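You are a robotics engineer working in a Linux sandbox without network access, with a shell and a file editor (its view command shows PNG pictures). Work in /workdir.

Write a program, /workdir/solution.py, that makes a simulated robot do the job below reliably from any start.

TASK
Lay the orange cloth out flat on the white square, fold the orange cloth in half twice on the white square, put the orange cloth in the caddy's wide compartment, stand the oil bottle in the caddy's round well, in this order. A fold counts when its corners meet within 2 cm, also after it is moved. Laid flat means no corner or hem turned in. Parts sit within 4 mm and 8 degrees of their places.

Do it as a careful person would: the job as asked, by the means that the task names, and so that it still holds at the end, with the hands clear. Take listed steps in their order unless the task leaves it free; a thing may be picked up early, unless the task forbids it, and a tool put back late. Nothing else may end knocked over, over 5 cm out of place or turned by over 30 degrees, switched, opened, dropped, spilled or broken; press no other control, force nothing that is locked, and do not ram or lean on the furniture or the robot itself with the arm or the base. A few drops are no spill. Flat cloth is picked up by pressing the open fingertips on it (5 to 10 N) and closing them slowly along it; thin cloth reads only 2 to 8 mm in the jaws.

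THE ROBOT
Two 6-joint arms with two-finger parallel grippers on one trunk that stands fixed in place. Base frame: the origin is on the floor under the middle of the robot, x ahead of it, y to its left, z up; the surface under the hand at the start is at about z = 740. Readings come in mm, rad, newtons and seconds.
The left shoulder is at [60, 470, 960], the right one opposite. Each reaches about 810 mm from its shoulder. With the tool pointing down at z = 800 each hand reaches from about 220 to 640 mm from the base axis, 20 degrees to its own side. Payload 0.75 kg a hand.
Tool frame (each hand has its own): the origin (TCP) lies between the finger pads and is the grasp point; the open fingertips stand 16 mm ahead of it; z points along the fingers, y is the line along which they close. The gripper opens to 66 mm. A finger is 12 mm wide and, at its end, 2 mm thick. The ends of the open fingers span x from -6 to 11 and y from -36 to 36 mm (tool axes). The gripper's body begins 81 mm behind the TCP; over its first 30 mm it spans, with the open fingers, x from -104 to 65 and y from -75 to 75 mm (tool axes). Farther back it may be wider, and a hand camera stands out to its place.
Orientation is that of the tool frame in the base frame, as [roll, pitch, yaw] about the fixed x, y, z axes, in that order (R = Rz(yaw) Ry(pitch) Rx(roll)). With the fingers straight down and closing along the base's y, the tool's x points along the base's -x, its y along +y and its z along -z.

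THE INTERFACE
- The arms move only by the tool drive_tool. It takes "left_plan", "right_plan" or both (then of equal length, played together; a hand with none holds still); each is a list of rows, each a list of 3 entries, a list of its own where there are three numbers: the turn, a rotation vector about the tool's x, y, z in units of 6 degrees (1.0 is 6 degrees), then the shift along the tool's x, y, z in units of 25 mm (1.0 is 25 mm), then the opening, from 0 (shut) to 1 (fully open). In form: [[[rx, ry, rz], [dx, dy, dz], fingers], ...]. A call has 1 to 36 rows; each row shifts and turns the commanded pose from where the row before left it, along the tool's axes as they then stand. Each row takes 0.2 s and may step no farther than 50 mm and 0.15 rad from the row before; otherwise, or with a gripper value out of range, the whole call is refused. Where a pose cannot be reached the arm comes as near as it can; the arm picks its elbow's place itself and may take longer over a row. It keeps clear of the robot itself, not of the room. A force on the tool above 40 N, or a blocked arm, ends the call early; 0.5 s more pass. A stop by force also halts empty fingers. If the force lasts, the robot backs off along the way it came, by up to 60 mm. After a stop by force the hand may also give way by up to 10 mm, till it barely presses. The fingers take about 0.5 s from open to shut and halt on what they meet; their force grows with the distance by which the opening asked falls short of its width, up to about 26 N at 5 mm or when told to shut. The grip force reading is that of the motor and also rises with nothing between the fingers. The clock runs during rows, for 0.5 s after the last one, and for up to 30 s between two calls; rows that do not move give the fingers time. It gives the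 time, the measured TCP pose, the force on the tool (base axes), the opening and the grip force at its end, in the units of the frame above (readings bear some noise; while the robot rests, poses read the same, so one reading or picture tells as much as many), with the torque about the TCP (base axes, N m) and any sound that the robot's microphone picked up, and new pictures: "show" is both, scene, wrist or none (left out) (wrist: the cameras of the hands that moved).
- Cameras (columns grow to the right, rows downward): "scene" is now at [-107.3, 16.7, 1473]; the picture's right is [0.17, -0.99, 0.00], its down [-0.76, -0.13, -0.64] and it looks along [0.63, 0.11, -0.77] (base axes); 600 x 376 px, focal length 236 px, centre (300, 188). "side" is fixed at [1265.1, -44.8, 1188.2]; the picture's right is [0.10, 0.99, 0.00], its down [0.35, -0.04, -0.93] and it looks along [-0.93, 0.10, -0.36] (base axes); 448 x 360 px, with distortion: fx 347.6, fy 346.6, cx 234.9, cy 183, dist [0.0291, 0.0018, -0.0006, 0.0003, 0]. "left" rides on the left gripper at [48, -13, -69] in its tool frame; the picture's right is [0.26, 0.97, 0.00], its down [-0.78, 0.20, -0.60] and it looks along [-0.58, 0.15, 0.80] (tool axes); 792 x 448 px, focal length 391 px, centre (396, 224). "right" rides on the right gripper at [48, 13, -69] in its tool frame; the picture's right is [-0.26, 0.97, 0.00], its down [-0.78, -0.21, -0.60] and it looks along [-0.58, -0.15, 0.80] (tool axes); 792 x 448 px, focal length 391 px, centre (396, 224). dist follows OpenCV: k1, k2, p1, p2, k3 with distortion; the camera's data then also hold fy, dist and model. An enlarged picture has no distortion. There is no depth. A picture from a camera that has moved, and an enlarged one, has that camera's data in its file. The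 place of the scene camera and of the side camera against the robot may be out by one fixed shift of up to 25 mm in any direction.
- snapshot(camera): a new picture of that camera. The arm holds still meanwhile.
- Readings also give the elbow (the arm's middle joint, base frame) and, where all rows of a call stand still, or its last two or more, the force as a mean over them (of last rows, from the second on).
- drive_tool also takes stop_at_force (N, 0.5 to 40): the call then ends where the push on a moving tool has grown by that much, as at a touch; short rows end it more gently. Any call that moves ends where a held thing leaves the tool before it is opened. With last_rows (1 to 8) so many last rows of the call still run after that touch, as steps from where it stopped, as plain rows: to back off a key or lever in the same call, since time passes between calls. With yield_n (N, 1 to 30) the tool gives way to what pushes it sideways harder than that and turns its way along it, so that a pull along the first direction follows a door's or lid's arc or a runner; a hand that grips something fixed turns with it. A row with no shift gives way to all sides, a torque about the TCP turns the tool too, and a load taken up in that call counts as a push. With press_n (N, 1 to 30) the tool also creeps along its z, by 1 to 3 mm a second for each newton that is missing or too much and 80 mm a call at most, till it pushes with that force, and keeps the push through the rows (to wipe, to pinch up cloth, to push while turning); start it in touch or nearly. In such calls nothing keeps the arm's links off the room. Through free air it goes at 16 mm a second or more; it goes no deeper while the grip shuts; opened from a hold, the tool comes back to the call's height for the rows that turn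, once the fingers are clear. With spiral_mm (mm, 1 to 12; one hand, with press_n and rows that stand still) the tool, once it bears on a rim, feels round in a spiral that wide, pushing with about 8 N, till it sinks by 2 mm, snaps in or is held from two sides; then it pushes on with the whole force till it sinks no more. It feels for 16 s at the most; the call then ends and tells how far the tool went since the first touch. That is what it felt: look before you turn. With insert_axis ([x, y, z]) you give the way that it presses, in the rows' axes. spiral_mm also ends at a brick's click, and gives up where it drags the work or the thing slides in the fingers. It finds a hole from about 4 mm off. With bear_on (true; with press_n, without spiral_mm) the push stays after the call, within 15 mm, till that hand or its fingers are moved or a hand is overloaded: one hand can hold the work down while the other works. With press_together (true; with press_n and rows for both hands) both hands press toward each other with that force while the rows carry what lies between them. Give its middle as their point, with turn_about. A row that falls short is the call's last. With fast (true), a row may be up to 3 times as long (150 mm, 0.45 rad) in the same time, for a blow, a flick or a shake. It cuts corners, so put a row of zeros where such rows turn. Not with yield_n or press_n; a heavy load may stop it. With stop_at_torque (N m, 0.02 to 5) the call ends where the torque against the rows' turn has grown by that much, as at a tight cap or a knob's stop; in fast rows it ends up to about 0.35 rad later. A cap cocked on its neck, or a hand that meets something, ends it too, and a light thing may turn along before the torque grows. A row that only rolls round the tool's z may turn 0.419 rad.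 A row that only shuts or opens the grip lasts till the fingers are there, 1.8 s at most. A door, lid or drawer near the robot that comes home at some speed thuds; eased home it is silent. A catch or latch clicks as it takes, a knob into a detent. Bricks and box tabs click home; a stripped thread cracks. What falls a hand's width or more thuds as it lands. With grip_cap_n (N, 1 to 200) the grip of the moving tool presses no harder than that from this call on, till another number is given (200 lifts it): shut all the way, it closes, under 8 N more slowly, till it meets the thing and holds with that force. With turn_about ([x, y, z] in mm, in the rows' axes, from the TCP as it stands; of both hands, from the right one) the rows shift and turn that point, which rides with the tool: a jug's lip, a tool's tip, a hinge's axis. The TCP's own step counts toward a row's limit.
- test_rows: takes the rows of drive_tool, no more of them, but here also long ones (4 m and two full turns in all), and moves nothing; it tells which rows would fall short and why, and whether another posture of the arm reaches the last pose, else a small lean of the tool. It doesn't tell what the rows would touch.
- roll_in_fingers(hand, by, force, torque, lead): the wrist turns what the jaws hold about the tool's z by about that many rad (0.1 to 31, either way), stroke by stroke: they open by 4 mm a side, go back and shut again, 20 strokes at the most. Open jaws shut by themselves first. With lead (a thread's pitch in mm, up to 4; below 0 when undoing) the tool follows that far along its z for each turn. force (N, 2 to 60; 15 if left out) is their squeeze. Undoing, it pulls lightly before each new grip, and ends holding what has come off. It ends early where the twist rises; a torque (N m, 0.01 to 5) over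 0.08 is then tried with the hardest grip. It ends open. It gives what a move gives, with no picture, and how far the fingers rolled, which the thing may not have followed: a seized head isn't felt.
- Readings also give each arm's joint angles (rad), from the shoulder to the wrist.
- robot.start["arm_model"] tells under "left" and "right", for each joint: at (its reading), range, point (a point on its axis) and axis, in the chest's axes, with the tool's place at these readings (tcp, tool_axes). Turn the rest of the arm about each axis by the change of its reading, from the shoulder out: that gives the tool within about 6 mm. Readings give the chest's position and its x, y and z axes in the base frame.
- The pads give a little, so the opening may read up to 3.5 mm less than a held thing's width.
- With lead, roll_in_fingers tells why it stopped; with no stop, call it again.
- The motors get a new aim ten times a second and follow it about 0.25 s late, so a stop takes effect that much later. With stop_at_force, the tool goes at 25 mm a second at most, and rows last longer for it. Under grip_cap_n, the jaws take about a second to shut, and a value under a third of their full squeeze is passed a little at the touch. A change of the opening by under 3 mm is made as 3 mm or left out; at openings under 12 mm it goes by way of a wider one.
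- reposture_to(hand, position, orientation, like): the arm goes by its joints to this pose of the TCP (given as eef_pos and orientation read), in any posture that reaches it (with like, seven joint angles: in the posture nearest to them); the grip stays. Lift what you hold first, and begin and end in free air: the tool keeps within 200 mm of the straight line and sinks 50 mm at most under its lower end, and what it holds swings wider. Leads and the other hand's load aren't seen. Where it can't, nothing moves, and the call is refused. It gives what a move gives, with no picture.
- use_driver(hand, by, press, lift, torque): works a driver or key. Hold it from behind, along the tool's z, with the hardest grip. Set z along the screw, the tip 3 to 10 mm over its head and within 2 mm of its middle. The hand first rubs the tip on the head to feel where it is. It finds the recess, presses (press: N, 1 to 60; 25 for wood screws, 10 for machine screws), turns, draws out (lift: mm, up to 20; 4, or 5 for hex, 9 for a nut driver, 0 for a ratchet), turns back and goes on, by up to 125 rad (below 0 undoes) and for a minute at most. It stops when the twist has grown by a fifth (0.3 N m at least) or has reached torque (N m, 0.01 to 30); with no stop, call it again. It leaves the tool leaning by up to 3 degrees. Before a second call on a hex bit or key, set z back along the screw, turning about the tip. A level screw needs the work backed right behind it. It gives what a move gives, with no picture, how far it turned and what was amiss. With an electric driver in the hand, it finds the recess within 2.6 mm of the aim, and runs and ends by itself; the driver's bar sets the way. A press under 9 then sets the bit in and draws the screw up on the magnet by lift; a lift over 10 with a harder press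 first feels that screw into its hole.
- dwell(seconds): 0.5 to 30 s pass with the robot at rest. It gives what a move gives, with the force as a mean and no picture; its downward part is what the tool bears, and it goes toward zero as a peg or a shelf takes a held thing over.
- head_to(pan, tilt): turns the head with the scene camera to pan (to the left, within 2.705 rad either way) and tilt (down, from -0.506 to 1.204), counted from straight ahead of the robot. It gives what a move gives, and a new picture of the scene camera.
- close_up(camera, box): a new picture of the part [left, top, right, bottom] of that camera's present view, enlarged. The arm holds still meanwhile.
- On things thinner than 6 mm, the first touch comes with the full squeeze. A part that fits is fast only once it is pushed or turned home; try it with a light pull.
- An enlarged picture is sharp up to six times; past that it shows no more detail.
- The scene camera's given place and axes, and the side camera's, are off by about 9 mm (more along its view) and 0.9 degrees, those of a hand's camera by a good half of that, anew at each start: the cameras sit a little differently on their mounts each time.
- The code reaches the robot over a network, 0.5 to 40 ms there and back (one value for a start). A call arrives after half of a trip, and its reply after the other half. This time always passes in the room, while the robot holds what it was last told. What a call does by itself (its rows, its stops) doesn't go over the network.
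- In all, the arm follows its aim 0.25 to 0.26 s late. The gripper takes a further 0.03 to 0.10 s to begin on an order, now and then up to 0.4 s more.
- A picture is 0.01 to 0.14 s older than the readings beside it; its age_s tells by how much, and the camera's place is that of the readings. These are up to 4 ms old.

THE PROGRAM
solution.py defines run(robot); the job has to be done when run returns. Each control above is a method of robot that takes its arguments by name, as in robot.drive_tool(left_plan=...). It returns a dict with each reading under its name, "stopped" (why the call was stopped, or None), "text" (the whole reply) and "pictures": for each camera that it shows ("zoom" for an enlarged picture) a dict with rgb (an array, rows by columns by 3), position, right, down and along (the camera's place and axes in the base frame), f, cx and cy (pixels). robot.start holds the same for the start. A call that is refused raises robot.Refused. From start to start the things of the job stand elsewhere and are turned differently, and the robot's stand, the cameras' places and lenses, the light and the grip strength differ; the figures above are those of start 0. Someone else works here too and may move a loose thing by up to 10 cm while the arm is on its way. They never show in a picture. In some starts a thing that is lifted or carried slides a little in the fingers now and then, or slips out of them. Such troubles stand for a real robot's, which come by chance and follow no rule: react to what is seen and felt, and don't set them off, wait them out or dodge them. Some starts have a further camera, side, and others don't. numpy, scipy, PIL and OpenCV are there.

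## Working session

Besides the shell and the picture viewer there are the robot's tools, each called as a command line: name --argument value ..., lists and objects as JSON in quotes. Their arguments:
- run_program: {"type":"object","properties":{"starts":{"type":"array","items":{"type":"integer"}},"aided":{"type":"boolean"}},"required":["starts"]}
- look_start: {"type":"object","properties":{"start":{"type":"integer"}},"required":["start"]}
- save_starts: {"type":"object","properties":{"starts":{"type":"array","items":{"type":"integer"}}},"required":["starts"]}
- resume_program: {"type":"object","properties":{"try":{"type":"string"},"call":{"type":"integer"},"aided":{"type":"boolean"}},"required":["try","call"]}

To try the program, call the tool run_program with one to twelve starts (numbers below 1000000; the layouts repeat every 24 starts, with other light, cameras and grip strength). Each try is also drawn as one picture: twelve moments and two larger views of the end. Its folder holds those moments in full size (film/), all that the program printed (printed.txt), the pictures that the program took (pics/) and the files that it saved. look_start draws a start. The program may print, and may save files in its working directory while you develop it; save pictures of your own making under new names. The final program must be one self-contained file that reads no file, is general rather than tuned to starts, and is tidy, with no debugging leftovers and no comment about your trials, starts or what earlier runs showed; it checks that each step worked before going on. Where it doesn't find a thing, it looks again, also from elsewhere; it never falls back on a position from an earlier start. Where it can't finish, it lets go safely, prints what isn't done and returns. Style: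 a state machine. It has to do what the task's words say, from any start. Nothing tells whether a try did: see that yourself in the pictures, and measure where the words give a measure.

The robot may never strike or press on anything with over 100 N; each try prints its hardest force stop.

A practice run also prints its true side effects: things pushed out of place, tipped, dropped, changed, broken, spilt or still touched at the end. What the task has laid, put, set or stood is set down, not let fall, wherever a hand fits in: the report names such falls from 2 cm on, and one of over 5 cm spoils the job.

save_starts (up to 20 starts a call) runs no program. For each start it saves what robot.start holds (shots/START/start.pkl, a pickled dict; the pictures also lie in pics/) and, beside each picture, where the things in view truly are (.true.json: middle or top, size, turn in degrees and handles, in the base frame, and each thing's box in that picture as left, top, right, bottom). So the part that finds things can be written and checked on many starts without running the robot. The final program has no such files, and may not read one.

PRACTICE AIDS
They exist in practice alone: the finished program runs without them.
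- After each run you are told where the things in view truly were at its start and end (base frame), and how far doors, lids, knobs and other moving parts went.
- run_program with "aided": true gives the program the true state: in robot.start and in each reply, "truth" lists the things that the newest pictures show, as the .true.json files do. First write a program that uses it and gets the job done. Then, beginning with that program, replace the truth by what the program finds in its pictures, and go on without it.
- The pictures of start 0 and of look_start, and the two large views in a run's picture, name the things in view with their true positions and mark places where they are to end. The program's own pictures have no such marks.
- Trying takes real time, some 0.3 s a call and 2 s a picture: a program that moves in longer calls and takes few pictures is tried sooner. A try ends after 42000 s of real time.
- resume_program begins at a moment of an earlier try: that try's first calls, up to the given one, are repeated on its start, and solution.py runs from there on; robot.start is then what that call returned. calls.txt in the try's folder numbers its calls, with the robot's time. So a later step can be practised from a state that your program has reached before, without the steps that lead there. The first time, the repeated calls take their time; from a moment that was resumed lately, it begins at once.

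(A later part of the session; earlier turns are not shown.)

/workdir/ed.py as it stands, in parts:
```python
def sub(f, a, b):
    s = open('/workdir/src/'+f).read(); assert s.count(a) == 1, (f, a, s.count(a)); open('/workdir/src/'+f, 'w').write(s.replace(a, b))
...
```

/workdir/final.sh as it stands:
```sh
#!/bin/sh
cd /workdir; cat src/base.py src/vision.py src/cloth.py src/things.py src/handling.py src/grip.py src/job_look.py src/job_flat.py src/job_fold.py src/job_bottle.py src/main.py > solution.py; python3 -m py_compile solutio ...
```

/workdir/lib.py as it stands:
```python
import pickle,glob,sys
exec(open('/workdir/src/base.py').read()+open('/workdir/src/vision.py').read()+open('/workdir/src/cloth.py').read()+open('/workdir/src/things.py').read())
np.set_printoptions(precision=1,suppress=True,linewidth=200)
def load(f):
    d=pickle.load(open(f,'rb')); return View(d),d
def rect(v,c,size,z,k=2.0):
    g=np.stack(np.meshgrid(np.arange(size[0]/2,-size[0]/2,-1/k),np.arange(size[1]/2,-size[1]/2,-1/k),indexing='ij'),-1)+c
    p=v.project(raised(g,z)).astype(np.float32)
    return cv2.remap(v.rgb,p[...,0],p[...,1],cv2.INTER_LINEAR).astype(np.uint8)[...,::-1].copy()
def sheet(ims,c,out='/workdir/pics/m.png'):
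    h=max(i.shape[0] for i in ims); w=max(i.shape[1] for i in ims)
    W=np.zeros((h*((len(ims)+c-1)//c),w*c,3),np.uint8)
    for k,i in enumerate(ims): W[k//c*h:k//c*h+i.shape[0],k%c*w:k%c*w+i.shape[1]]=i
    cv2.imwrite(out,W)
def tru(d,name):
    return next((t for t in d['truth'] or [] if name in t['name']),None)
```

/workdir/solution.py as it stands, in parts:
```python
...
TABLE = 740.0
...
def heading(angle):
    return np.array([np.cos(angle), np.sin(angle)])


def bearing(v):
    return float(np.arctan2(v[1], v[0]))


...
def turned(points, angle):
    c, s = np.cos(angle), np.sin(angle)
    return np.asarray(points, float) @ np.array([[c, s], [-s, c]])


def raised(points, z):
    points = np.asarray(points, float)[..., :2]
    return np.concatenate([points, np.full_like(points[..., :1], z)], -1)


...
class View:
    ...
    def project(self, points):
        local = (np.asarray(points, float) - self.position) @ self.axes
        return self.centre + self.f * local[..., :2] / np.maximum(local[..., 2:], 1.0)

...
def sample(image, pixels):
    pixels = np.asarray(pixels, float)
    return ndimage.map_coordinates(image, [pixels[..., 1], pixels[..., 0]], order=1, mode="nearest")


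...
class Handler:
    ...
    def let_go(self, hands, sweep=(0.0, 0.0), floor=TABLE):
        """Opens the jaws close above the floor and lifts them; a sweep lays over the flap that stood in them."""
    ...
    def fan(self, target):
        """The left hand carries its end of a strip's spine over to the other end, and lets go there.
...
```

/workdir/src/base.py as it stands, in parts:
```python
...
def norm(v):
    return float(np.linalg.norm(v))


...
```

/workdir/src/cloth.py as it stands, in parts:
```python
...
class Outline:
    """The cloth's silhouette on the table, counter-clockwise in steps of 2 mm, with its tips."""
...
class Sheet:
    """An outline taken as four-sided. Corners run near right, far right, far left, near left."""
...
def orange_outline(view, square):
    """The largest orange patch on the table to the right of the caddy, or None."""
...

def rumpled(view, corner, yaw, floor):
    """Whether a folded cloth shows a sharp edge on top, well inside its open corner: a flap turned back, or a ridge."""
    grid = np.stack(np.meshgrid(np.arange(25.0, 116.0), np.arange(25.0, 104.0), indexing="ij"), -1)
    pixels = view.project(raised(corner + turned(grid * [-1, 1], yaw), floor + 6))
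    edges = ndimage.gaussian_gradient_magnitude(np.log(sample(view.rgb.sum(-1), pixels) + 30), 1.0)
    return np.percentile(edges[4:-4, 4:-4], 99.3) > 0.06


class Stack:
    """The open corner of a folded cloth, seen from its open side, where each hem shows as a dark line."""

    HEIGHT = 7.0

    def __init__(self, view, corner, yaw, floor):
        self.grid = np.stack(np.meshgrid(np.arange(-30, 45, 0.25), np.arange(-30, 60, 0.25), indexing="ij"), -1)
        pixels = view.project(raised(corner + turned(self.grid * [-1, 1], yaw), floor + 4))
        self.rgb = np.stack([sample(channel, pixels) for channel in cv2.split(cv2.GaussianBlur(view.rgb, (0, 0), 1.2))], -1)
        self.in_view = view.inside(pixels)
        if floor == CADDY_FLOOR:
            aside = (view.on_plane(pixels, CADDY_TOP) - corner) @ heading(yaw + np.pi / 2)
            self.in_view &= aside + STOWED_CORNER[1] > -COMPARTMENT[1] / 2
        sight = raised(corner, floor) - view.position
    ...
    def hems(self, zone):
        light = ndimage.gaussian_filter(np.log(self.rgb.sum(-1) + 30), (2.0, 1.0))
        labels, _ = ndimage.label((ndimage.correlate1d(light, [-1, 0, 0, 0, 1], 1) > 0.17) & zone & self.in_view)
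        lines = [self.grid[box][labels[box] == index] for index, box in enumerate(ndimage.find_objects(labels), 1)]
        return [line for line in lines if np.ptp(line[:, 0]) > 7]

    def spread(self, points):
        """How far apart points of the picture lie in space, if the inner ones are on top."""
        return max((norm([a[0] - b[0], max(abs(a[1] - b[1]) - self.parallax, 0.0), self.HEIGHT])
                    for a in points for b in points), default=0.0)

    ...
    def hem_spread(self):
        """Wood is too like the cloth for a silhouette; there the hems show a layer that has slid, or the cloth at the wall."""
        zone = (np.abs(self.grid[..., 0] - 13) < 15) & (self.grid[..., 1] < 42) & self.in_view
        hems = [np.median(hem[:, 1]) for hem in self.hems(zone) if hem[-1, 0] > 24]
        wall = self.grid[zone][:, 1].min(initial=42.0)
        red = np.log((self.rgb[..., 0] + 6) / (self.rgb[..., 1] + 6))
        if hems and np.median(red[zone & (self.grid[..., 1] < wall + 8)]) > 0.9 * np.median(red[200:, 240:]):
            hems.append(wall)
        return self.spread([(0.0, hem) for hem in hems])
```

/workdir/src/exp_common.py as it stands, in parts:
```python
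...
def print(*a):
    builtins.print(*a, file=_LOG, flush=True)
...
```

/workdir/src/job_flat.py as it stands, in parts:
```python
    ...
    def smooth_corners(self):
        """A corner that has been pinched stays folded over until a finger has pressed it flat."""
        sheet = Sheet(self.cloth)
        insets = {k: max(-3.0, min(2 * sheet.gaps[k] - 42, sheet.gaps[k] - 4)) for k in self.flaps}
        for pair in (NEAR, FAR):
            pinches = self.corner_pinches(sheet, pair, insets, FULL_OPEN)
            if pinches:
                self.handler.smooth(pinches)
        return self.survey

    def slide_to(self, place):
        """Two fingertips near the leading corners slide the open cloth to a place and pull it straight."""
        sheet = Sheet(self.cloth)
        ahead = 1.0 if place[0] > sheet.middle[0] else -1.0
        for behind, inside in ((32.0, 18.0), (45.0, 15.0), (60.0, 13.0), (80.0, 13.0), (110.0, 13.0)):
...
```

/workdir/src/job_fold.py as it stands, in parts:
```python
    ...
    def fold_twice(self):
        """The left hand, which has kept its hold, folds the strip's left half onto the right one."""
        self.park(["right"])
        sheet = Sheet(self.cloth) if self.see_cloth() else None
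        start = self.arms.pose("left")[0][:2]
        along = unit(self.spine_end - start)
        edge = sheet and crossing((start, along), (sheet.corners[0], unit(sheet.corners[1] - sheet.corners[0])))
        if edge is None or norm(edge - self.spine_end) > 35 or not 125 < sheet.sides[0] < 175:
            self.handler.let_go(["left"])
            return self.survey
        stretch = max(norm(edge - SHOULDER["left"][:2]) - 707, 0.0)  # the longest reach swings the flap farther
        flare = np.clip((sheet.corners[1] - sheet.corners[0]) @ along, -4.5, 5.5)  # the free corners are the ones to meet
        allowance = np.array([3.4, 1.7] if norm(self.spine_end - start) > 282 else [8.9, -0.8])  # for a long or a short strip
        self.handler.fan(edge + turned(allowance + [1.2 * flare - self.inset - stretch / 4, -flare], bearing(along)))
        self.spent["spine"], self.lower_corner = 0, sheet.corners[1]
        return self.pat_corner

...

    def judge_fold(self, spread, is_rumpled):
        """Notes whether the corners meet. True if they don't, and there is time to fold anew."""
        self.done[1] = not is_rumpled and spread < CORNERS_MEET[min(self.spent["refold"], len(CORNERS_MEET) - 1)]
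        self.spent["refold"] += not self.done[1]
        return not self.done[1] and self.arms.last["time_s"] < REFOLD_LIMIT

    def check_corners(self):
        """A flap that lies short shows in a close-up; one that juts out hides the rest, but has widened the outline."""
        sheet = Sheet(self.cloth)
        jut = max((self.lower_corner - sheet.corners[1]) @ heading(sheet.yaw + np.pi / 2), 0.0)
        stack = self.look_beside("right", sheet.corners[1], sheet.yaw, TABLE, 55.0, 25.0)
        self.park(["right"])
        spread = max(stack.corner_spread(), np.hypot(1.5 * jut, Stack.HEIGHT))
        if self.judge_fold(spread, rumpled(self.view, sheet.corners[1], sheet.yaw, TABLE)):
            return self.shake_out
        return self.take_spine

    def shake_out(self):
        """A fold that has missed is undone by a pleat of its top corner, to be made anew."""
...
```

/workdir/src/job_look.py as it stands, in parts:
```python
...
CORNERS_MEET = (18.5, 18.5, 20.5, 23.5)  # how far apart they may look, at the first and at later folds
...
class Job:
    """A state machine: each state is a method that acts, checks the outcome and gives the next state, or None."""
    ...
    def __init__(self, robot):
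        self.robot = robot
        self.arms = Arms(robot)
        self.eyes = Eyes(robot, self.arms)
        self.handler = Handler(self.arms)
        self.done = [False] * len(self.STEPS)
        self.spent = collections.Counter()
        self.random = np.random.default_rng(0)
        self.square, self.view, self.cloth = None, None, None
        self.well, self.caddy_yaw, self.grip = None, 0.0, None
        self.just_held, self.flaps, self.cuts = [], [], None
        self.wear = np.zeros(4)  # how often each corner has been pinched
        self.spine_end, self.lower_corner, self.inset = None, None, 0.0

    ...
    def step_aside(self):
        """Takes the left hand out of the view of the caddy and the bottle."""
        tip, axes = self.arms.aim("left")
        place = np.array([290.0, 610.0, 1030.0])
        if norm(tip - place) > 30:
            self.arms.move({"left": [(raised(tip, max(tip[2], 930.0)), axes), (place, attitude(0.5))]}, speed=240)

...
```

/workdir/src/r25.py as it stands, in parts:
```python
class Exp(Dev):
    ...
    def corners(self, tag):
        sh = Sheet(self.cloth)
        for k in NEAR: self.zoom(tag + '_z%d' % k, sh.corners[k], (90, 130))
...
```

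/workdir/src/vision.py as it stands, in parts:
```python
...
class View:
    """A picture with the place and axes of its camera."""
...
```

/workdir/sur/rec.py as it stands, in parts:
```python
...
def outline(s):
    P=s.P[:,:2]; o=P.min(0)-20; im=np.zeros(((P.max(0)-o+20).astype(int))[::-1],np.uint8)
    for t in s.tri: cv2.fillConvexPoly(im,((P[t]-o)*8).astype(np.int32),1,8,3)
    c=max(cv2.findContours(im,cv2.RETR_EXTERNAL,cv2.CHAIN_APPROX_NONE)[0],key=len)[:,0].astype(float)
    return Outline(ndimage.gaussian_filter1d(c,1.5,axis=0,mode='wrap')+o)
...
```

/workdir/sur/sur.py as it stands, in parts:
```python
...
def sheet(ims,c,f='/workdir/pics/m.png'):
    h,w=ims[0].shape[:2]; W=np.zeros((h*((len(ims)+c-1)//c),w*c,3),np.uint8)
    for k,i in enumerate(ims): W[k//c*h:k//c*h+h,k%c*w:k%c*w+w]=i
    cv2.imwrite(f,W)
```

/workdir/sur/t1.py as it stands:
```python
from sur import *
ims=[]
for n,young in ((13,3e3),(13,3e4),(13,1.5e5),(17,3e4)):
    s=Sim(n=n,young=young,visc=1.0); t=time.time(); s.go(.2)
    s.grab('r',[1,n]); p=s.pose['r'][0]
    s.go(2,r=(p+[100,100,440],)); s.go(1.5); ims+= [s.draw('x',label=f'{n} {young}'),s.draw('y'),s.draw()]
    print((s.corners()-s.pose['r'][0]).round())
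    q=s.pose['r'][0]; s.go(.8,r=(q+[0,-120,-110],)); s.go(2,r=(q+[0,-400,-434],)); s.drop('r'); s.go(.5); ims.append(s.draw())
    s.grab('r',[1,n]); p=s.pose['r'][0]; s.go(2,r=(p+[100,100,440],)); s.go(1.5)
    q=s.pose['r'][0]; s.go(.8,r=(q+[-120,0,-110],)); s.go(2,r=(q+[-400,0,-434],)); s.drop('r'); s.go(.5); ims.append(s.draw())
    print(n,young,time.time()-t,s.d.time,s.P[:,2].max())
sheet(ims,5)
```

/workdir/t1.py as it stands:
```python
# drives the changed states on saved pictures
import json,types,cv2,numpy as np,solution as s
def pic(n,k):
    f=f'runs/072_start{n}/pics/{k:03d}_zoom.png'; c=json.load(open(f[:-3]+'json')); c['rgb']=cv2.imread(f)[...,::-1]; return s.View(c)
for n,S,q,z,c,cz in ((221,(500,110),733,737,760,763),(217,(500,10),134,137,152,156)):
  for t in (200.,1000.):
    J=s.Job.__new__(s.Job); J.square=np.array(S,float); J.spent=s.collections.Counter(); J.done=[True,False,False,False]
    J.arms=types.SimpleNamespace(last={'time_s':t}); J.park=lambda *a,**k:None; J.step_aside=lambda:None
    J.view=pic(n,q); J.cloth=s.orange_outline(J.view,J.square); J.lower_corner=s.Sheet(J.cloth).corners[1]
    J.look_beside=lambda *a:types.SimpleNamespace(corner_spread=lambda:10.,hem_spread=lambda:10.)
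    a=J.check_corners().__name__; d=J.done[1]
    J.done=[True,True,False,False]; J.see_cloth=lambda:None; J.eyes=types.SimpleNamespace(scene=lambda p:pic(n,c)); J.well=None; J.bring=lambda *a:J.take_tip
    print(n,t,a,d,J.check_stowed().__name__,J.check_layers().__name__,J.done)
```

```bash
cd /workdir && cat ed.py && python3 - <<'E'
from ed import *
sub('cloth.py','''def rumpled(view, corner, yaw, floor):''','''def bulging(view, outline, sheet):
    """Whether a strip's lower half has rolled out in front of its spine, which shows as a dark band along the near edge."""
    offset = turned(outline.points - sheet.corners[0], -sheet.yaw)
    edge = outline.points[(offset[:, 0] < 50) & (np.abs(offset[:, 1] - 80) < 50)]
    pixels = view.project(raised(edge[:, None] + np.arange(40.0)[:, None] * heading(sheet.yaw), TABLE + 1.5))
    light = np.median(np.log(sample(view.rgb.sum(-1), pixels) + 30), 0)
    light -= np.median(light[28:])
    shadow = np.flatnonzero(light[:12] < -1.2).max(initial=0)
    return light[shadow + 6:shadow + 9].mean() < -0.28


def rumpled(view, corner, yaw, floor):''')
sub('cloth.py','''        red = np.log((self.rgb[..., 0] + 6) / (self.rgb[..., 1] + 6))
        if hems and np.median(red[zone & (self.grid[..., 1] < wall + 8)]) > 0.9 * np.median(red[200:, 240:]):
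            hems.append(wall)
        return self.spread([(0.0, hem) for hem in hems])''','''        red, vivid = np.log((self.rgb[..., 0] + 6) / (self.rgb[..., 1] + 6)), self.rgb[..., 0] - self.rgb[..., 2]
        beside = zone & (self.grid[..., 1] < wall + 8)
        if hems and all(np.median(hue[beside]) > share * np.median(hue[200:, 240:]) for hue, share in ((red, 0.9), (vivid, 0.6))):
            hems.append(wall - 2)
        return np.hypot(self.spread([(0.0, hem) for hem in hems]), self.UNSEEN)''')
sub('cloth.py','''    HEIGHT = 7.0
''','''    HEIGHT = 7.0
    UNSEEN = 11.0  # how far the corners may lie apart along hems whose ends don't show
''')
sub('job_fold.py','''            return self.survey
        stretch = max(''','''            return self.survey
        if bulging(self.view, self.cloth, sheet):
            self.handler.let_go(["left"])
            self.step_aside()
            return self.shake_out
        stretch = max(''')
sub('job_fold.py','''        self.handler.fan(edge + turned(allowance + [1.2 * flare - self.inset - stretch / 4, -flare], bearing(along)))''','''        allowance += [1.2 * flare - self.inset - stretch / 4 + self.overreach, -flare]
        self.handler.fan(edge + turned(allowance, bearing(along)))''')
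sub('job_fold.py','''    def judge_fold(self, spread, is_rumpled):
        """Notes whether the corners meet. True if they don't, and there is time to fold anew."""
        self.done[1] = not is_rumpled and spread < CORNERS_MEET[min(self.spent["refold"], len(CORNERS_MEET) - 1)]
        self.spent["refold"] += not self.done[1]
        return''','''    def judge_fold(self, spread, is_rumpled, jut=0.0):
        """Notes whether the corners meet. True if they don't, and there is time to fold anew.

        A flap that lay short is carried a little farther the next time, and one that jutted out less far.
        """
        meet = spread < CORNERS_MEET[min(self.spent["refold"], len(CORNERS_MEET) - 1)]
        if not meet:
            self.overreach = np.clip(self.overreach + max(5.0 - jut / 2, -4.0), -6.0, 6.0)
        self.done[1] = meet and not is_rumpled
        self.spent["refold"] += not self.done[1]
        return''')
sub('job_fold.py','''rumpled(self.view, sheet.corners[1], sheet.yaw, TABLE)):''','''rumpled(self.view, sheet.corners[1], sheet.yaw, TABLE), jut):''')
sub('job_look.py','''        self.spine_end, self.lower_corner, self.inset = None, None, 0.0''','''        self.spine_end, self.lower_corner, self.inset, self.overreach = None, None, 0.0, 0.0''')
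E
./final.sh && diff old/v20/final_073.py solution.py; sed -n 100,135p src/job_flat.py; awk 'length>132' solution.py | wc -l; awk '{print length}' solution.py | sort -n | tail -3
```

```text
def sub(f, a, b):
    s = open('/workdir/src/'+f).read(); assert s.count(a) == 1, (f, a, s.count(a)); open('/workdir/src/'+f, 'w').write(s.replace(a, b))
def cut(f, a, b, new=''):
    s = open('/workdir/src/'+f).read(); i = s.index(a); j = s.index(b, i) if b else len(s); open('/workdir/src/'+f, 'w').write(s[:i] + new + s[j:])
760a761,771
> def bulging(view, outline, sheet):
>     """Whether a strip's lower half has rolled out in front of its spine, which shows as a dark band along the near edge."""
>     offset = turned(outline.points - sheet.corners[0], -sheet.yaw)
>     edge = outline.points[(offset[:, 0] < 50) & (np.abs(offset[:, 1] - 80) < 50)]
>     pixels = view.project(raised(edge[:, None] + np.arange(40.0)[:, None] * heading(sheet.yaw), TABLE + 1.5))
>     light = np.median(np.log(sample(view.rgb.sum(-1), pixels) + 30), 0)
>     light -= np.median(light[28:])
>     shadow = np.flatnonzero(light[:12] < -1.2).max(initial=0)
>     return light[shadow + 6:shadow + 9].mean() < -0.28
> 
> 
772a784
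>     UNSEEN = 11.0  # how far the corners may lie apart along hems whose ends don't show
814,817c826,830
<         red = np.log((self.rgb[..., 0] + 6) / (self.rgb[..., 1] + 6))
<         if hems and np.median(red[zone & (self.grid[..., 1] < wall + 8)]) > 0.9 * np.median(red[200:, 240:]):
<             hems.append(wall)
<         return self.spread([(0.0, hem) for hem in hems])
---
>         red, vivid = np.log((self.rgb[..., 0] + 6) / (self.rgb[..., 1] + 6)), self.rgb[..., 0] - self.rgb[..., 2]
>         beside = zone & (self.grid[..., 1] < wall + 8)
>         if hems and all(np.median(hue[beside]) > share * np.median(hue[200:, 240:]) for hue, share in ((red, 0.9), (vivid, 0.6))):
>             hems.append(wall - 2)
>         return np.hypot(self.spread([(0.0, hem) for hem in hems]), self.UNSEEN)
1345c1358
<         self.spine_end, self.lower_corner, self.inset = None, None, 0.0
---
>         self.spine_end, self.lower_corner, self.inset, self.overreach = None, None, 0.0, 0.0
1815a1829,1832
>         if bulging(self.view, self.cloth, sheet):
>             self.handler.let_go(["left"])
>             self.step_aside()
>             return self.shake_out
1819c1836,1837
<         self.handler.fan(edge + turned(allowance + [1.2 * flare - self.inset - stretch / 4, -flare], bearing(along)))
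---
>         allowance += [1.2 * flare - self.inset - stretch / 4 + self.overreach, -flare]
>         self.handler.fan(edge + turned(allowance, bearing(along)))
1844,1846c1862,1870
<     def judge_fold(self, spread, is_rumpled):
<         """Notes whether the corners meet. True if they don't, and there is time to fold anew."""
<         self.done[1] = not is_rumpled and spread < CORNERS_MEET[min(self.spent["refold"], len(CORNERS_MEET) - 1)]
---
>     def judge_fold(self, spread, is_rumpled, jut=0.0):
>         """Notes whether the corners meet. True if they don't, and there is time to fold anew.
> 
>         A flap that lay short is carried a little farther the next time, and one that jutted out less far.
>         """
>         meet = spread < CORNERS_MEET[min(self.spent["refold"], len(CORNERS_MEET) - 1)]
>         if not meet:
>             self.overreach = np.clip(self.overreach + max(5.0 - jut / 2, -4.0), -6.0, 6.0)
>         self.done[1] = meet and not is_rumpled
1857c1881
<         if self.judge_fold(spread, rumpled(self.view, sheet.corners[1], sheet.yaw, TABLE)):
---
>         if self.judge_fold(spread, rumpled(self.view, sheet.corners[1], sheet.yaw, TABLE), jut):
                choices.append((odds - 0.5 * pinch.tilt - 2.0 * pinch.askew - 2.5 * again, pinch))
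        self.just_held, self.spent["hem"] = [], 0
        if not choices:
            return self.fetch
        return self.draw_out(max(choices, key=lambda choice: choice[0])[1])

    def draw_out(self, pinch):
        return self.lay_kite if self.handler.pinch([pinch]) else self.miss_tip

    def miss_tip(self):
        self.spent["miss"] += 1
        self.handler.let_go(["right"])
        return self.take_tip

    def lay_kite(self):
        self.park(["left"])
        start = np.array([max(335.0, self.square[0] - 225), min(self.square[1] + 240, 175.0)])
        if not self.handler.lay_kite(start, start + 540 * heading(-1.36)):
            return self.miss_tip
        self.spent["miss"] = self.spent["tail"] = self.spent["apex"] = 0
        return self.take_tail

    def search_cloth(self):
        """Cloth that the scene camera doesn't show on the table is looked for in the caddy, and with the hands' cameras."""
        if not self.spend("search", 4):
            return None
        self.park()
        if self.see_cloth():
            return self.survey
        spots = covered_floor(self.see_caddy(), self.well, self.caddy_yaw) if self.find_caddy() else []
        if spots:
            return self.bring(Pinch("left", np.mean(spots, 0) - [0, 20], [0, 1], 40.0, floor=CADDY_FLOOR + 2), 230.0)
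        for hand, offset in (("left", (0, 100)), ("right", (-100, -250)), ("right", (100, -350))):
            self.cloth = orange_outline(self.look_down(hand, self.square + offset, 0.0, TABLE + 300, 0.55), self.square)
            self.park([hand])
            if self.cloth:
2
130
133
134
```

```bash
cd /workdir && cat > t3.py <<'E'
# the new checks on all saved pictures, and the changed states driven with stand-ins
import pickle,types,json,cv2,numpy as np,solution as s,warnings
warnings.simplefilter('error')
hits=[]
for n,p,R,pts in pickle.load(open('strips.pkl','rb')):
    o=s.Outline(pts)
    if s.bulging(s.View(p),o,s.Sheet(o)): hits.append(n)
print(len(hits),hits)
def pic(t,k):
    f=f'runs/{t}/pics/{k:03d}_zoom.png'; c=json.load(open(f[:-3]+'json')); c['rgb']=cv2.imread(f)[...,::-1]; return s.View(c)
for t,S,k in (('073_start237',(400,10),211),('073_start236',(550,60),110)):
  for over in (0.,5.):
    J=s.Job.__new__(s.Job); J.square=np.array(S,float); J.spent=s.collections.Counter(); J.done=[True,False,False,False]; J.inset=11.; J.overreach=over
    J.park=lambda *a,**k:None; J.step_aside=lambda:print('  aside'); J.view=pic(t,k); J.cloth=s.orange_outline(J.view,J.square); J.see_cloth=lambda:J.cloth
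    c=s.Sheet(J.cloth).corners[0]; J.spine_end=c+[8,11]
    J.arms=types.SimpleNamespace(last={'time_s':200},pose=lambda h:(s.raised(c+[8,281],746),None))
    J.handler=types.SimpleNamespace(let_go=lambda h:print('  let go',h),fan=lambda p:print('  fan to',(p-c).round(1)))
    print(t,over,J.fold_twice().__name__)
    J.draw_out=lambda p:print('  draw out by',(p.middle-s.Sheet(J.cloth).corners[1]).round())
    J.shake_out()
J.overreach=0.
for a in ((12,False),(12,True),(22,False,2.),(25,False),(30,False,20.)): print(a,J.judge_fold(*a),J.done[1],J.overreach,J.spent['refold'])
E
python3 t3.py; python3 an127.py | awk '{print $1,$2,$3,$4,$5}' | head -22; python3 t1.py 2>&1 | tail -5
```

```text
11 ['061/62/v67', '061/70/v48', '061/71/v58', '062/78/v40', '062/80/v23', '062/81/v12', '062/82/v24', '063/80/v21', '065/68/v18', '071/107/v13', '073/237/211']
  let go ['left']
  aside
073_start237 0.0 shake_out
  draw out by [-26.  31.]
  let go ['left']
  aside
073_start237 5.0 shake_out
  draw out by [-26.  31.]
  fan to [10.8  6.6]
073_start236 0.0 pat_corner
  draw out by [-29.  28.]
  fan to [10.8  1.6]
073_start236 5.0 pat_corner
  draw out by [-29.  28.]
(12, False) False True 0.0 0
(12, True) True False 0.0 1
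(22, False, 2.0) True False 4.0 2
(25, False) True False 6.0 3
(30, False, 20.0) True False 2.0 4
066/86/v26 seen 27.4 true 79.2
071/180/v23 seen 26.5 true 28.2
072/221/390 seen 26.4 true 67.0
067/167/v25 seen 24.8 true 24.2
064/76/v27 seen 24.4 true 27.6
067/132/v26 seen 24.3 true 26.6
073/228/308 seen 23.5 true 27.2
071/107/v30 seen 21.3 true 28.6
067/162/v32 seen 21.2 true 34.6
067/143/v35 seen 20.4 true 26.6
073/237/255 seen 19.6 true 39.6
071/131/v31 seen 19.0 true 24.4
073/229/403 seen 18.1 true 19.5
071/215/v34 seen 17.7 true 21.4
071/109/v28 seen 17.2 true 14.8
072/221/763 seen 17.1 true 67.0
063/82/v36 seen 16.8 true 22.7
073/235/134 seen 16.4 true 15.4
066/92/v31 seen 16.3 true 14.4
062/73/v35 seen 16.0 true 13.0
072/218/212 seen 16.0 true 17.0
073/236/146 seen 15.7 true 9.7
221 200.0 shake_out False check_layers take_tip [False, False, False, False]
221 1000.0 take_spine False check_layers take_bottle [True, False, True, False]
217 200.0 take_spine True check_layers take_bottle [True, True, True, False]
217 1000.0 take_spine True check_layers take_bottle [True, True, True, False]Exception ignored in: <_io.FileIO name='strips.pkl' mode='rb' closefd=True>
Traceback (most recent call last):
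  File "/workdir/t3.py", line 5, in <module>
    for n,p,R,pts in pickle.load(open('strips.pkl','rb')):
ResourceWarning: unclosed file <_io.BufferedReader name='strips.pkl'>
Exception ignored in: <_io.FileIO name='runs/073_start237/pics/211_zoom.json' mode='rb' closefd=True>
Traceback (most recent call last):
  File "/workdir/t3.py", line 10, in pic
    f=f'runs/{t}/pics/{k:03d}_zoom.png'; c=json.load(open(f[:-3]+'json')); c['rgb']=cv2.imread(f)[...,::-1]; return s.View(c)
ResourceWarning: unclosed file <_io.TextIOWrapper name='runs/073_start237/pics/211_zoom.json' mode='r' encoding='UTF-8'>
Exception ignored in: <_io.FileIO name='runs/073_start237/pics/211_zoom.json' mode='rb' closefd=True>
Traceback (most recent call last):
  File "/workdir/t3.py", line 10, in pic
    f=f'runs/{t}/pics/{k:03d}_zoom.png'; c=json.load(open(f[:-3]+'json')); c['rgb']=cv2.imread(f)[...,::-1]; return s.View(c)
ResourceWarning: unclosed file <_io.TextIOWrapper name='runs/073_start237/pics/211_zoom.json' mode='r' encoding='UTF-8'>
Exception ignored in: <_io.FileIO name='runs/073_start236/pics/110_zoom.json' mode='rb' closefd=True>
Traceback (most recent call last):
  File "/workdir/t3.py", line 10, in pic
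    f=f'runs/{t}/pics/{k:03d}_zoom.png'; c=json.load(open(f[:-3]+'json')); c['rgb']=cv2.imread(f)[...,::-1]; return s.View(c)
ResourceWarning: unclosed file <_io.TextIOWrapper name='runs/073_start236/pics/110_zoom.json' mode='r' encoding='UTF-8'>
Exception ignored in: <_io.FileIO name='runs/073_start236/pics/110_zoom.json' mode='rb' closefd=True>
Traceback (most recent call last):
  File "/workdir/t3.py", line 10, in pic
    f=f'runs/{t}/pics/{k:03d}_zoom.png'; c=json.load(open(f[:-3]+'json')); c['rgb']=cv2.imread(f)[...,::-1]; return s.View(c)
ResourceWarning: unclosed file <_io.TextIOWrapper name='runs/073_start236/pics/110_zoom.json' mode='r' encoding='UTF-8'>
```

```bash
cd /workdir && mkdir -p old/v21 && cp src/*.py solution.py old/v21/ && wc -l solution.py && python3 -c "import ast;ast.parse(open('solution.py').read());print('ok')" && diff <(cat old/v20/final_073.py) solution.py | head -200
```

```text
2068 solution.py
ok
760a761,771
> def bulging(view, outline, sheet):
>     """Whether a strip's lower half has rolled out in front of its spine, which shows as a dark band along the near edge."""
>     offset = turned(outline.points - sheet.corners[0], -sheet.yaw)
>     edge = outline.points[(offset[:, 0] < 50) & (np.abs(offset[:, 1] - 80) < 50)]
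>     pixels = view.project(raised(edge[:, None] + np.arange(40.0)[:, None] * heading(sheet.yaw), TABLE + 1.5))
>     light = np.median(np.log(sample(view.rgb.sum(-1), pixels) + 30), 0)
>     light -= np.median(light[28:])
>     shadow = np.flatnonzero(light[:12] < -1.2).max(initial=0)
>     return light[shadow + 6:shadow + 9].mean() < -0.28
> 
> 
772a784
>     UNSEEN = 11.0  # how far the corners may lie apart along hems whose ends don't show
814,817c826,830
<         red = np.log((self.rgb[..., 0] + 6) / (self.rgb[..., 1] + 6))
<         if hems and np.median(red[zone & (self.grid[..., 1] < wall + 8)]) > 0.9 * np.median(red[200:, 240:]):
<             hems.append(wall)
<         return self.spread([(0.0, hem) for hem in hems])
---
>         red, vivid = np.log((self.rgb[..., 0] + 6) / (self.rgb[..., 1] + 6)), self.rgb[..., 0] - self.rgb[..., 2]
>         beside = zone & (self.grid[..., 1] < wall + 8)
>         if hems and all(np.median(hue[beside]) > share * np.median(hue[200:, 240:]) for hue, share in ((red, 0.9), (vivid, 0.6))):
>             hems.append(wall - 2)
>         return np.hypot(self.spread([(0.0, hem) for hem in hems]), self.UNSEEN)
1345c1358
<         self.spine_end, self.lower_corner, self.inset = None, None, 0.0
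---
>         self.spine_end, self.lower_corner, self.inset, self.overreach = None, None, 0.0, 0.0
1815a1829,1832
>         if bulging(self.view, self.cloth, sheet):
>             self.handler.let_go(["left"])
>             self.step_aside()
>             return self.shake_out
1819c1836,1837
<         self.handler.fan(edge + turned(allowance + [1.2 * flare - self.inset - stretch / 4, -flare], bearing(along)))
---
>         allowance += [1.2 * flare - self.inset - stretch / 4 + self.overreach, -flare]
>         self.handler.fan(edge + turned(allowance, bearing(along)))
1844,1846c1862,1870
<     def judge_fold(self, spread, is_rumpled):
<         """Notes whether the corners meet. True if they don't, and there is time to fold anew."""
<         self.done[1] = not is_rumpled and spread < CORNERS_MEET[min(self.spent["refold"], len(CORNERS_MEET) - 1)]
---
>     def judge_fold(self, spread, is_rumpled, jut=0.0):
>         """Notes whether the corners meet. True if they don't, and there is time to fold anew.
> 
>         A flap that lay short is carried a little farther the next time, and one that jutted out less far.
>         """
>         meet = spread < CORNERS_MEET[min(self.spent["refold"], len(CORNERS_MEET) - 1)]
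>         if not meet:
>             self.overreach = np.clip(self.overreach + max(5.0 - jut / 2, -4.0), -6.0, 6.0)
>         self.done[1] = meet and not is_rumpled
1857c1881
<         if self.judge_fold(spread, rumpled(self.view, sheet.corners[1], sheet.yaw, TABLE)):
---
>         if self.judge_fold(spread, rumpled(self.view, sheet.corners[1], sheet.yaw, TABLE), jut):
```

run_program --starts '[240,241,242,243,244,245,246,247,248,249,250,251]'

```text
start 240: the program ran to its end; ended at 260 s after 159 calls; force stops 0; side effects: none; picture: runs/074_start240/film.png
truly, at the start (base frame, mm): orange cloth middle [434.0, -340.0, 761.0], its own corners [[487.0, -353.0, 741.0], [456.0, -250.0, 741.0], [454.0, -362.0, 773.0], [384.0, -446.0, 742.0]], 22% lying open; white square top [450.0, 60.0, 740.0], turned -90.0 degrees; caddy's wide compartment top [425.0, 390.0, 746.0], turned -90.0 degrees; brown oil bottle middle [402.0, 564.0, 797.0], turned -81.0 degrees; wooden care caddy middle [450.0, 390.0, 760.0], turned -90.0 degrees
truly, at the end (base frame, mm): orange cloth middle [418.0, 391.0, 750.0], its own corners [[491.0, 319.0, 762.0], [482.0, 324.0, 751.0], [488.0, 314.0, 751.0], [486.0, 318.0, 749.0]], 27% lying open; white square top [450.0, 60.0, 740.0], turned -90.0 degrees; caddy's wide compartment top [425.0, 390.0, 746.0], turned -90.0 degrees; brown oil bottle middle [552.0, 389.0, 803.0], turned -106.0 degrees; wooden care caddy middle [450.0, 390.0, 760.0], turned -90.0 degrees

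start 241: the program ran to its end; ended at 298 s after 175 calls; force stops 0; side effects: none; picture: runs/074_start241/film.png
truly, at the start (base frame, mm): orange cloth middle [444.0, -402.0, 762.0], its own corners [[485.0, -389.0, 741.0], [419.0, -309.0, 741.0], [492.0, -358.0, 742.0], [392.0, -520.0, 743.0]], 21% lying open; white square top [500.0, 10.0, 740.0], turned -90.0 degrees; caddy's wide compartment top [475.0, 340.0, 746.0], turned -90.0 degrees; brown oil bottle middle [453.0, 483.0, 797.0], turned -90.0 degrees; wooden care caddy middle [500.0, 340.0, 760.0], turned -90.0 degrees
truly, at the end (base frame, mm): orange cloth middle [465.0, 347.0, 750.0], its own corners [[538.0, 278.0, 767.0], [536.0, 275.0, 747.0], [532.0, 274.0, 756.0], [533.0, 275.0, 760.0]], 26% lying open; white square top [500.0, 10.0, 740.0], turned -90.0 degrees; caddy's wide compartment top [475.0, 340.0, 746.0], turned -90.0 degrees; brown oil bottle middle [601.0, 340.0, 803.0], turned -104.0 degrees

start 242: the program ran to its end; ended at 701 s after 412 calls; force stops 0; side effects: none; picture: runs/074_start242/film.png
truly, at the start (base frame, mm): orange cloth middle [558.0, -336.0, 762.0], its own corners [[598.0, -345.0, 741.0], [550.0, -238.0, 741.0], [620.0, -320.0, 768.0], [532.0, -443.0, 741.0]], 19% lying open; white square top [550.0, 60.0, 740.0], turned -90.0 degrees; caddy's wide compartment top [525.0, 390.0, 746.0], turned -90.0 degrees; brown oil bottle middle [515.0, 556.0, 797.0], turned -88.0 degrees; wooden care caddy middle [550.0, 390.0, 760.0], turned -90.0 degrees
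truly, at the end (base frame, mm): orange cloth middle [523.0, 392.0, 750.0], its own corners [[594.0, 316.0, 748.0], [593.0, 319.0, 747.0], [597.0, 322.0, 762.0], [591.0, 317.0, 750.0]], 26% lying open; white square top [550.0, 60.0, 740.0], turned -90.0 degrees; caddy's wide compartment top [525.0, 390.0, 746.0], turned -90.0 degrees; brown oil bottle middle [652.0, 391.0, 803.0], turned -106.0 degrees

start 243: the program ran to its end; ended at 252 s after 154 calls; force stops 0; side effects: none; picture: runs/074_start243/film.png
truly, at the start (base frame, mm): orange cloth middle [542.0, -361.0, 761.0], its own corners [[589.0, -368.0, 741.0], [554.0, -260.0, 742.0], [608.0, -356.0, 768.0], [467.0, -448.0, 741.0]], 19% lying open; white square top [500.0, 10.0, 740.0], turned -90.0 degrees; caddy's wide compartment top [475.0, 340.0, 746.0], turned -90.0 degrees; brown oil bottle middle [486.0, 499.0, 797.0], turned -95.0 degrees; wooden care caddy middle [500.0, 340.0, 760.0], turned -90.0 degrees
truly, at the end (base frame, mm): orange cloth middle [474.0, 352.0, 750.0], its own corners [[543.0, 273.0, 750.0], [544.0, 277.0, 747.0], [548.0, 279.0, 747.0], [544.0, 277.0, 755.0]], 26% lying open; white square top [500.0, 10.0, 740.0], turned -90.0 degrees; caddy's wide compartment top [475.0, 340.0, 746.0], turned -90.0 degrees; brown oil bottle middle [601.0, 340.0, 803.0], turned -112.0 degrees

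start 244: the program ran to its end; ended at 516 s after 312 calls; force stops 0; side effects: none; picture: runs/074_start244/film.png
truly, at the start (base frame, mm): orange cloth middle [479.0, -332.0, 763.0], its own corners [[532.0, -323.0, 741.0], [464.0, -260.0, 741.0], [529.0, -320.0, 780.0], [444.0, -459.0, 741.0]], 20% lying open; white square top [450.0, 10.0, 740.0], turned -90.0 degrees; caddy's wide compartment top [425.0, 340.0, 746.0], turned -90.0 degrees; brown oil bottle middle [432.0, 479.0, 797.0], turned -87.0 degrees; wooden care caddy middle [450.0, 340.0, 760.0], turned -90.0 degrees
truly, at the end (base frame, mm): orange cloth middle [414.0, 340.0, 750.0], its own corners [[482.0, 262.0, 751.0], [480.0, 260.0, 748.0], [476.0, 260.0, 747.0], [465.0, 274.0, 748.0]], 26% lying open; white square top [450.0, 10.0, 740.0], turned -90.0 degrees; caddy's wide compartment top [425.0, 340.0, 746.0], turned -90.0 degrees; brown oil bottle middle [553.0, 341.0, 803.0], turned -103.0 degrees; wooden care caddy middle [450.0, 340.0, 760.0], turned -90.0 degrees

start 245: the program ran to its end; ended at 287 s after 175 calls; force stops 0; side effects: none; picture: runs/074_start245/film.png
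truly, at the start (base frame, mm): orange cloth middle [519.0, -290.0, 761.0], its own corners [[554.0, -300.0, 741.0], [524.0, -194.0, 744.0], [572.0, -290.0, 769.0], [472.0, -413.0, 741.0]], 21% lying open; white square top [500.0, 110.0, 740.0], turned -90.0 degrees; caddy's wide compartment top [475.0, 440.0, 746.0], turned -90.0 degrees; brown oil bottle middle [514.0, 602.0, 797.0], turned -68.0 degrees; wooden care caddy middle [500.0, 440.0, 760.0], turned -90.0 degrees
truly, at the end (base frame, mm): orange cloth middle [483.0, 452.0, 750.0], its own corners [[554.0, 382.0, 748.0], [555.0, 386.0, 755.0], [552.0, 375.0, 749.0], [561.0, 381.0, 752.0]], 27% lying open; white square top [500.0, 110.0, 740.0], turned -90.0 degrees; caddy's wide compartment top [475.0, 440.0, 746.0], turned -90.0 degrees; brown oil bottle middle [603.0, 440.0, 803.0], turned -87.0 degrees; wooden care caddy middle [500.0, 440.0, 760.0], turned -90.0 degrees

start 246: the program ran to its end; ended at 218 s after 133 calls; force stops 0; side effects: none; picture: runs/074_start246/film.png
truly, at the start (base frame, mm): orange cloth middle [511.0, -379.0, 759.0], its own corners [[560.0, -370.0, 741.0], [484.0, -304.0, 741.0], [477.0, -313.0, 806.0], [458.0, -516.0, 741.0]], 25% lying open; white square top [500.0, 10.0, 740.0], turned -90.0 degrees; caddy's wide compartment top [475.0, 340.0, 746.0], turned -90.0 degrees; brown oil bottle middle [506.0, 508.0, 797.0], turned -90.0 degrees; wooden care caddy middle [500.0, 340.0, 760.0], turned -90.0 degrees
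truly, at the end (base frame, mm): orange cloth middle [472.0, 343.0, 750.0], its own corners [[549.0, 276.0, 749.0], [542.0, 271.0, 756.0], [543.0, 266.0, 755.0], [548.0, 277.0, 755.0]], 26% lying open; white square top [500.0, 10.0, 740.0], turned -90.0 degrees; caddy's wide compartment top [475.0, 340.0, 746.0], turned -90.0 degrees; brown oil bottle middle [602.0, 339.0, 803.0], turned -108.0 degrees

start 247: the program ran to its end; ended at 239 s after 145 calls; force stops 0; side effects: none; picture: runs/074_start247/film.png
truly, at the start (base frame, mm): orange cloth middle [457.0, -335.0, 760.0], its own corners [[511.0, -347.0, 741.0], [453.0, -251.0, 742.0], [395.0, -275.0, 799.0], [393.0, -444.0, 741.0]], 25% lying open; white square top [450.0, 60.0, 740.0], turned -90.0 degrees; caddy's wide compartment top [425.0, 390.0, 746.0], turned -90.0 degrees; brown oil bottle middle [419.0, 572.0, 797.0], turned -117.0 degrees
truly, at the end (base frame, mm): orange cloth middle [425.0, 389.0, 750.0], its own corners [[503.0, 319.0, 755.0], [505.0, 325.0, 749.0], [505.0, 326.0, 747.0], [504.0, 323.0, 755.0]], 26% lying open; white square top [450.0, 60.0, 740.0], turned -90.0 degrees; caddy's wide compartment top [425.0, 390.0, 746.0], turned -90.0 degrees; brown oil bottle middle [553.0, 390.0, 803.0], turned -140.0 degrees; wooden care caddy middle [450.0, 390.0, 760.0], turned -90.0 degrees

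start 248: the program ran to its end; ended at 464 s after 273 calls; force stops 0; side effects: none; picture: runs/074_start248/film.png
truly, at the start (base frame, mm): orange cloth middle [425.0, -413.0, 761.0], its own corners [[472.0, -408.0, 741.0], [423.0, -323.0, 741.0], [482.0, -367.0, 764.0], [349.0, -493.0, 742.0]], 20% lying open; white square top [400.0, 10.0, 740.0], turned -90.0 degrees; caddy's wide compartment top [375.0, 340.0, 746.0], turned -90.0 degrees; brown oil bottle middle [348.0, 506.0, 797.0], turned -120.0 degrees; wooden care caddy middle [400.0, 340.0, 760.0], turned -90.0 degrees
truly, at the end (base frame, mm): orange cloth middle [375.0, 339.0, 750.0], its own corners [[445.0, 262.0, 756.0], [443.0, 264.0, 758.0], [446.0, 269.0, 752.0], [445.0, 265.0, 755.0]], 27% lying open; white square top [400.0, 10.0, 740.0], turned -90.0 degrees; caddy's wide compartment top [375.0, 340.0, 746.0], turned -90.0 degrees; brown oil bottle middle [502.0, 341.0, 803.0], turned -141.0 degrees; wooden care caddy middle [400.0, 340.0, 760.0], turned -90.0 degrees

start 249: the program ran to its end; ended at 261 s after 161 calls; force stops 0; side effects: none; picture: runs/074_start249/film.png
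truly, at the start (base frame, mm): orange cloth middle [476.0, -311.0, 761.0], its own corners [[512.0, -328.0, 741.0], [482.0, -206.0, 742.0], [535.0, -262.0, 770.0], [392.0, -409.0, 741.0]], 21% lying open; white square top [550.0, 60.0, 740.0], turned -90.0 degrees; caddy's wide compartment top [525.0, 390.0, 746.0], turned -90.0 degrees; brown oil bottle middle [563.0, 564.0, 797.0], turned -68.0 degrees
truly, at the end (base frame, mm): orange cloth middle [526.0, 397.0, 750.0], its own corners [[583.0, 309.0, 757.0], [589.0, 321.0, 760.0], [585.0, 311.0, 747.0], [585.0, 309.0, 748.0]], 27% lying open; white square top [550.0, 60.0, 740.0], turned -90.0 degrees; caddy's wide compartment top [525.0, 390.0, 746.0], turned -90.0 degrees; brown oil bottle middle [652.0, 390.0, 803.0], turned -86.0 degrees

start 250: the program ran to its end; ended at 261 s after 156 calls; force stops 0; side effects: none; picture: runs/074_start250/film.png
truly, at the start (base frame, mm): orange cloth middle [535.0, -362.0, 762.0], its own corners [[576.0, -358.0, 741.0], [517.0, -273.0, 741.0], [608.0, -326.0, 783.0], [471.0, -487.0, 741.0]], 22% lying open; white square top [600.0, 10.0, 740.0], turned -90.0 degrees; caddy's wide compartment top [575.0, 340.0, 746.0], turned -90.0 degrees; brown oil bottle middle [597.0, 520.0, 797.0], turned -93.0 degrees
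truly, at the end (base frame, mm): orange cloth middle [574.0, 340.0, 750.0], its own corners [[653.0, 278.0, 748.0], [652.0, 277.0, 755.0], [652.0, 269.0, 755.0], [655.0, 277.0, 753.0]], 26% lying open; white square top [600.0, 10.0, 740.0], turned -90.0 degrees; caddy's wide compartment top [576.0, 340.0, 746.0], turned -90.0 degrees; brown oil bottle middle [704.0, 339.0, 803.0], turned -110.0 degrees

start 251: the program ran to its end; ended at 403 s after 238 calls; force stops 0; side effects: none; picture: runs/074_start251/film.png
truly, at the start (base frame, mm): orange cloth middle [500.0, -407.0, 759.0], its own corners [[553.0, -402.0, 741.0], [499.0, -300.0, 741.0], [449.0, -411.0, 776.0], [479.0, -518.0, 741.0]], 26% lying open; white square top [500.0, -90.0, 740.0], turned -90.0 degrees; caddy's wide compartment top [475.0, 240.0, 746.0], turned -90.0 degrees; brown oil bottle middle [464.0, 423.0, 797.0], turned -123.0 degrees; wooden care caddy middle [500.0, 240.0, 760.0], turned -90.0 degrees
truly, at the end (base frame, mm): orange cloth middle [471.0, 235.0, 750.0], its own corners [[530.0, 150.0, 751.0], [538.0, 163.0, 755.0], [530.0, 154.0, 747.0], [532.0, 153.0, 748.0]], 26% lying open; white square top [500.0, -90.0, 740.0], turned -90.0 degrees; caddy's wide compartment top [475.0, 241.0, 746.0], turned -90.0 degrees; brown oil bottle middle [603.0, 242.0, 803.0], turned -138.0 degrees
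```

```bash
cd /workdir && cat > an129.py <<'E'
import numpy as np, itertools
E={240:[[491,319,762],[482,324,751],[488,314,751],[486,318,749]],
241:[[538,278,767],[536,275,747],[532,274,756],[533,275,760]],
242:[[594,316,748],[593,319,747],[597,322,762],[591,317,750]],
243:[[543,273,750],[544,277,747],[548,279,747],[544,277,755]],
244:[[482,262,751],[480,260,748],[476,260,747],[465,274,748]],
245:[[554,382,748],[555,386,755],[552,375,749],[561,381,752]],
246:[[549,276,749],[542,271,756],[543,266,755],[548,277,755]],
247:[[503,319,755],[505,325,749],[505,326,747],[504,323,755]],
248:[[445,262,756],[443,264,758],[446,269,752],[445,265,755]],
249:[[583,309,757],[589,321,760],[585,311,747],[585,309,748]],
250:[[653,278,748],[652,277,755],[652,269,755],[655,277,753]],
251:[[530,150,751],[538,163,755],[530,154,747],[532,153,748]]}
for k,c in E.items():
    c=np.array(c,float)
    print(k,'3D %.1f  plan %.1f'%(max(np.linalg.norm(a-b) for a,b in itertools.combinations(c,2)),max(np.linalg.norm((a-b)[:2]) for a,b in itertools.combinations(c,2))))
E
python3 an129.py; for s in $(seq 240 251); do echo "== $s: $(ls runs/074_start$s/pics/*right.png | wc -l) right pics; $(cat runs/074_start$s/printed.txt | tr '\n' '|')"; done
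```

```text
240 3D 15.1  plan 11.7
241 3D 20.3  plan 7.2
242 3D 15.8  plan 7.8
243 3D 9.2  plan 7.8
244 3D 21.0  plan 20.8
245 3D 12.9  plan 11.4
246 3D 13.1  plan 12.1
247 3D 10.8  plan 7.3
248 3D 8.4  plan 7.1
249 3D 17.4  plan 13.4
250 3D 11.4  plan 9.1
251 3D 15.8  plan 15.3
== 240: 6 right pics; 
== 241: 6 right pics; 
== 242: 8 right pics; 
== 243: 6 right pics; 
== 244: 7 right pics; 
== 245: 6 right pics; 
== 246: 6 right pics; 
== 247: 6 right pics; 
== 248: 7 right pics; 
== 249: 6 right pics; 
== 250: 6 right pics; 
== 251: 7 right pics; 
```

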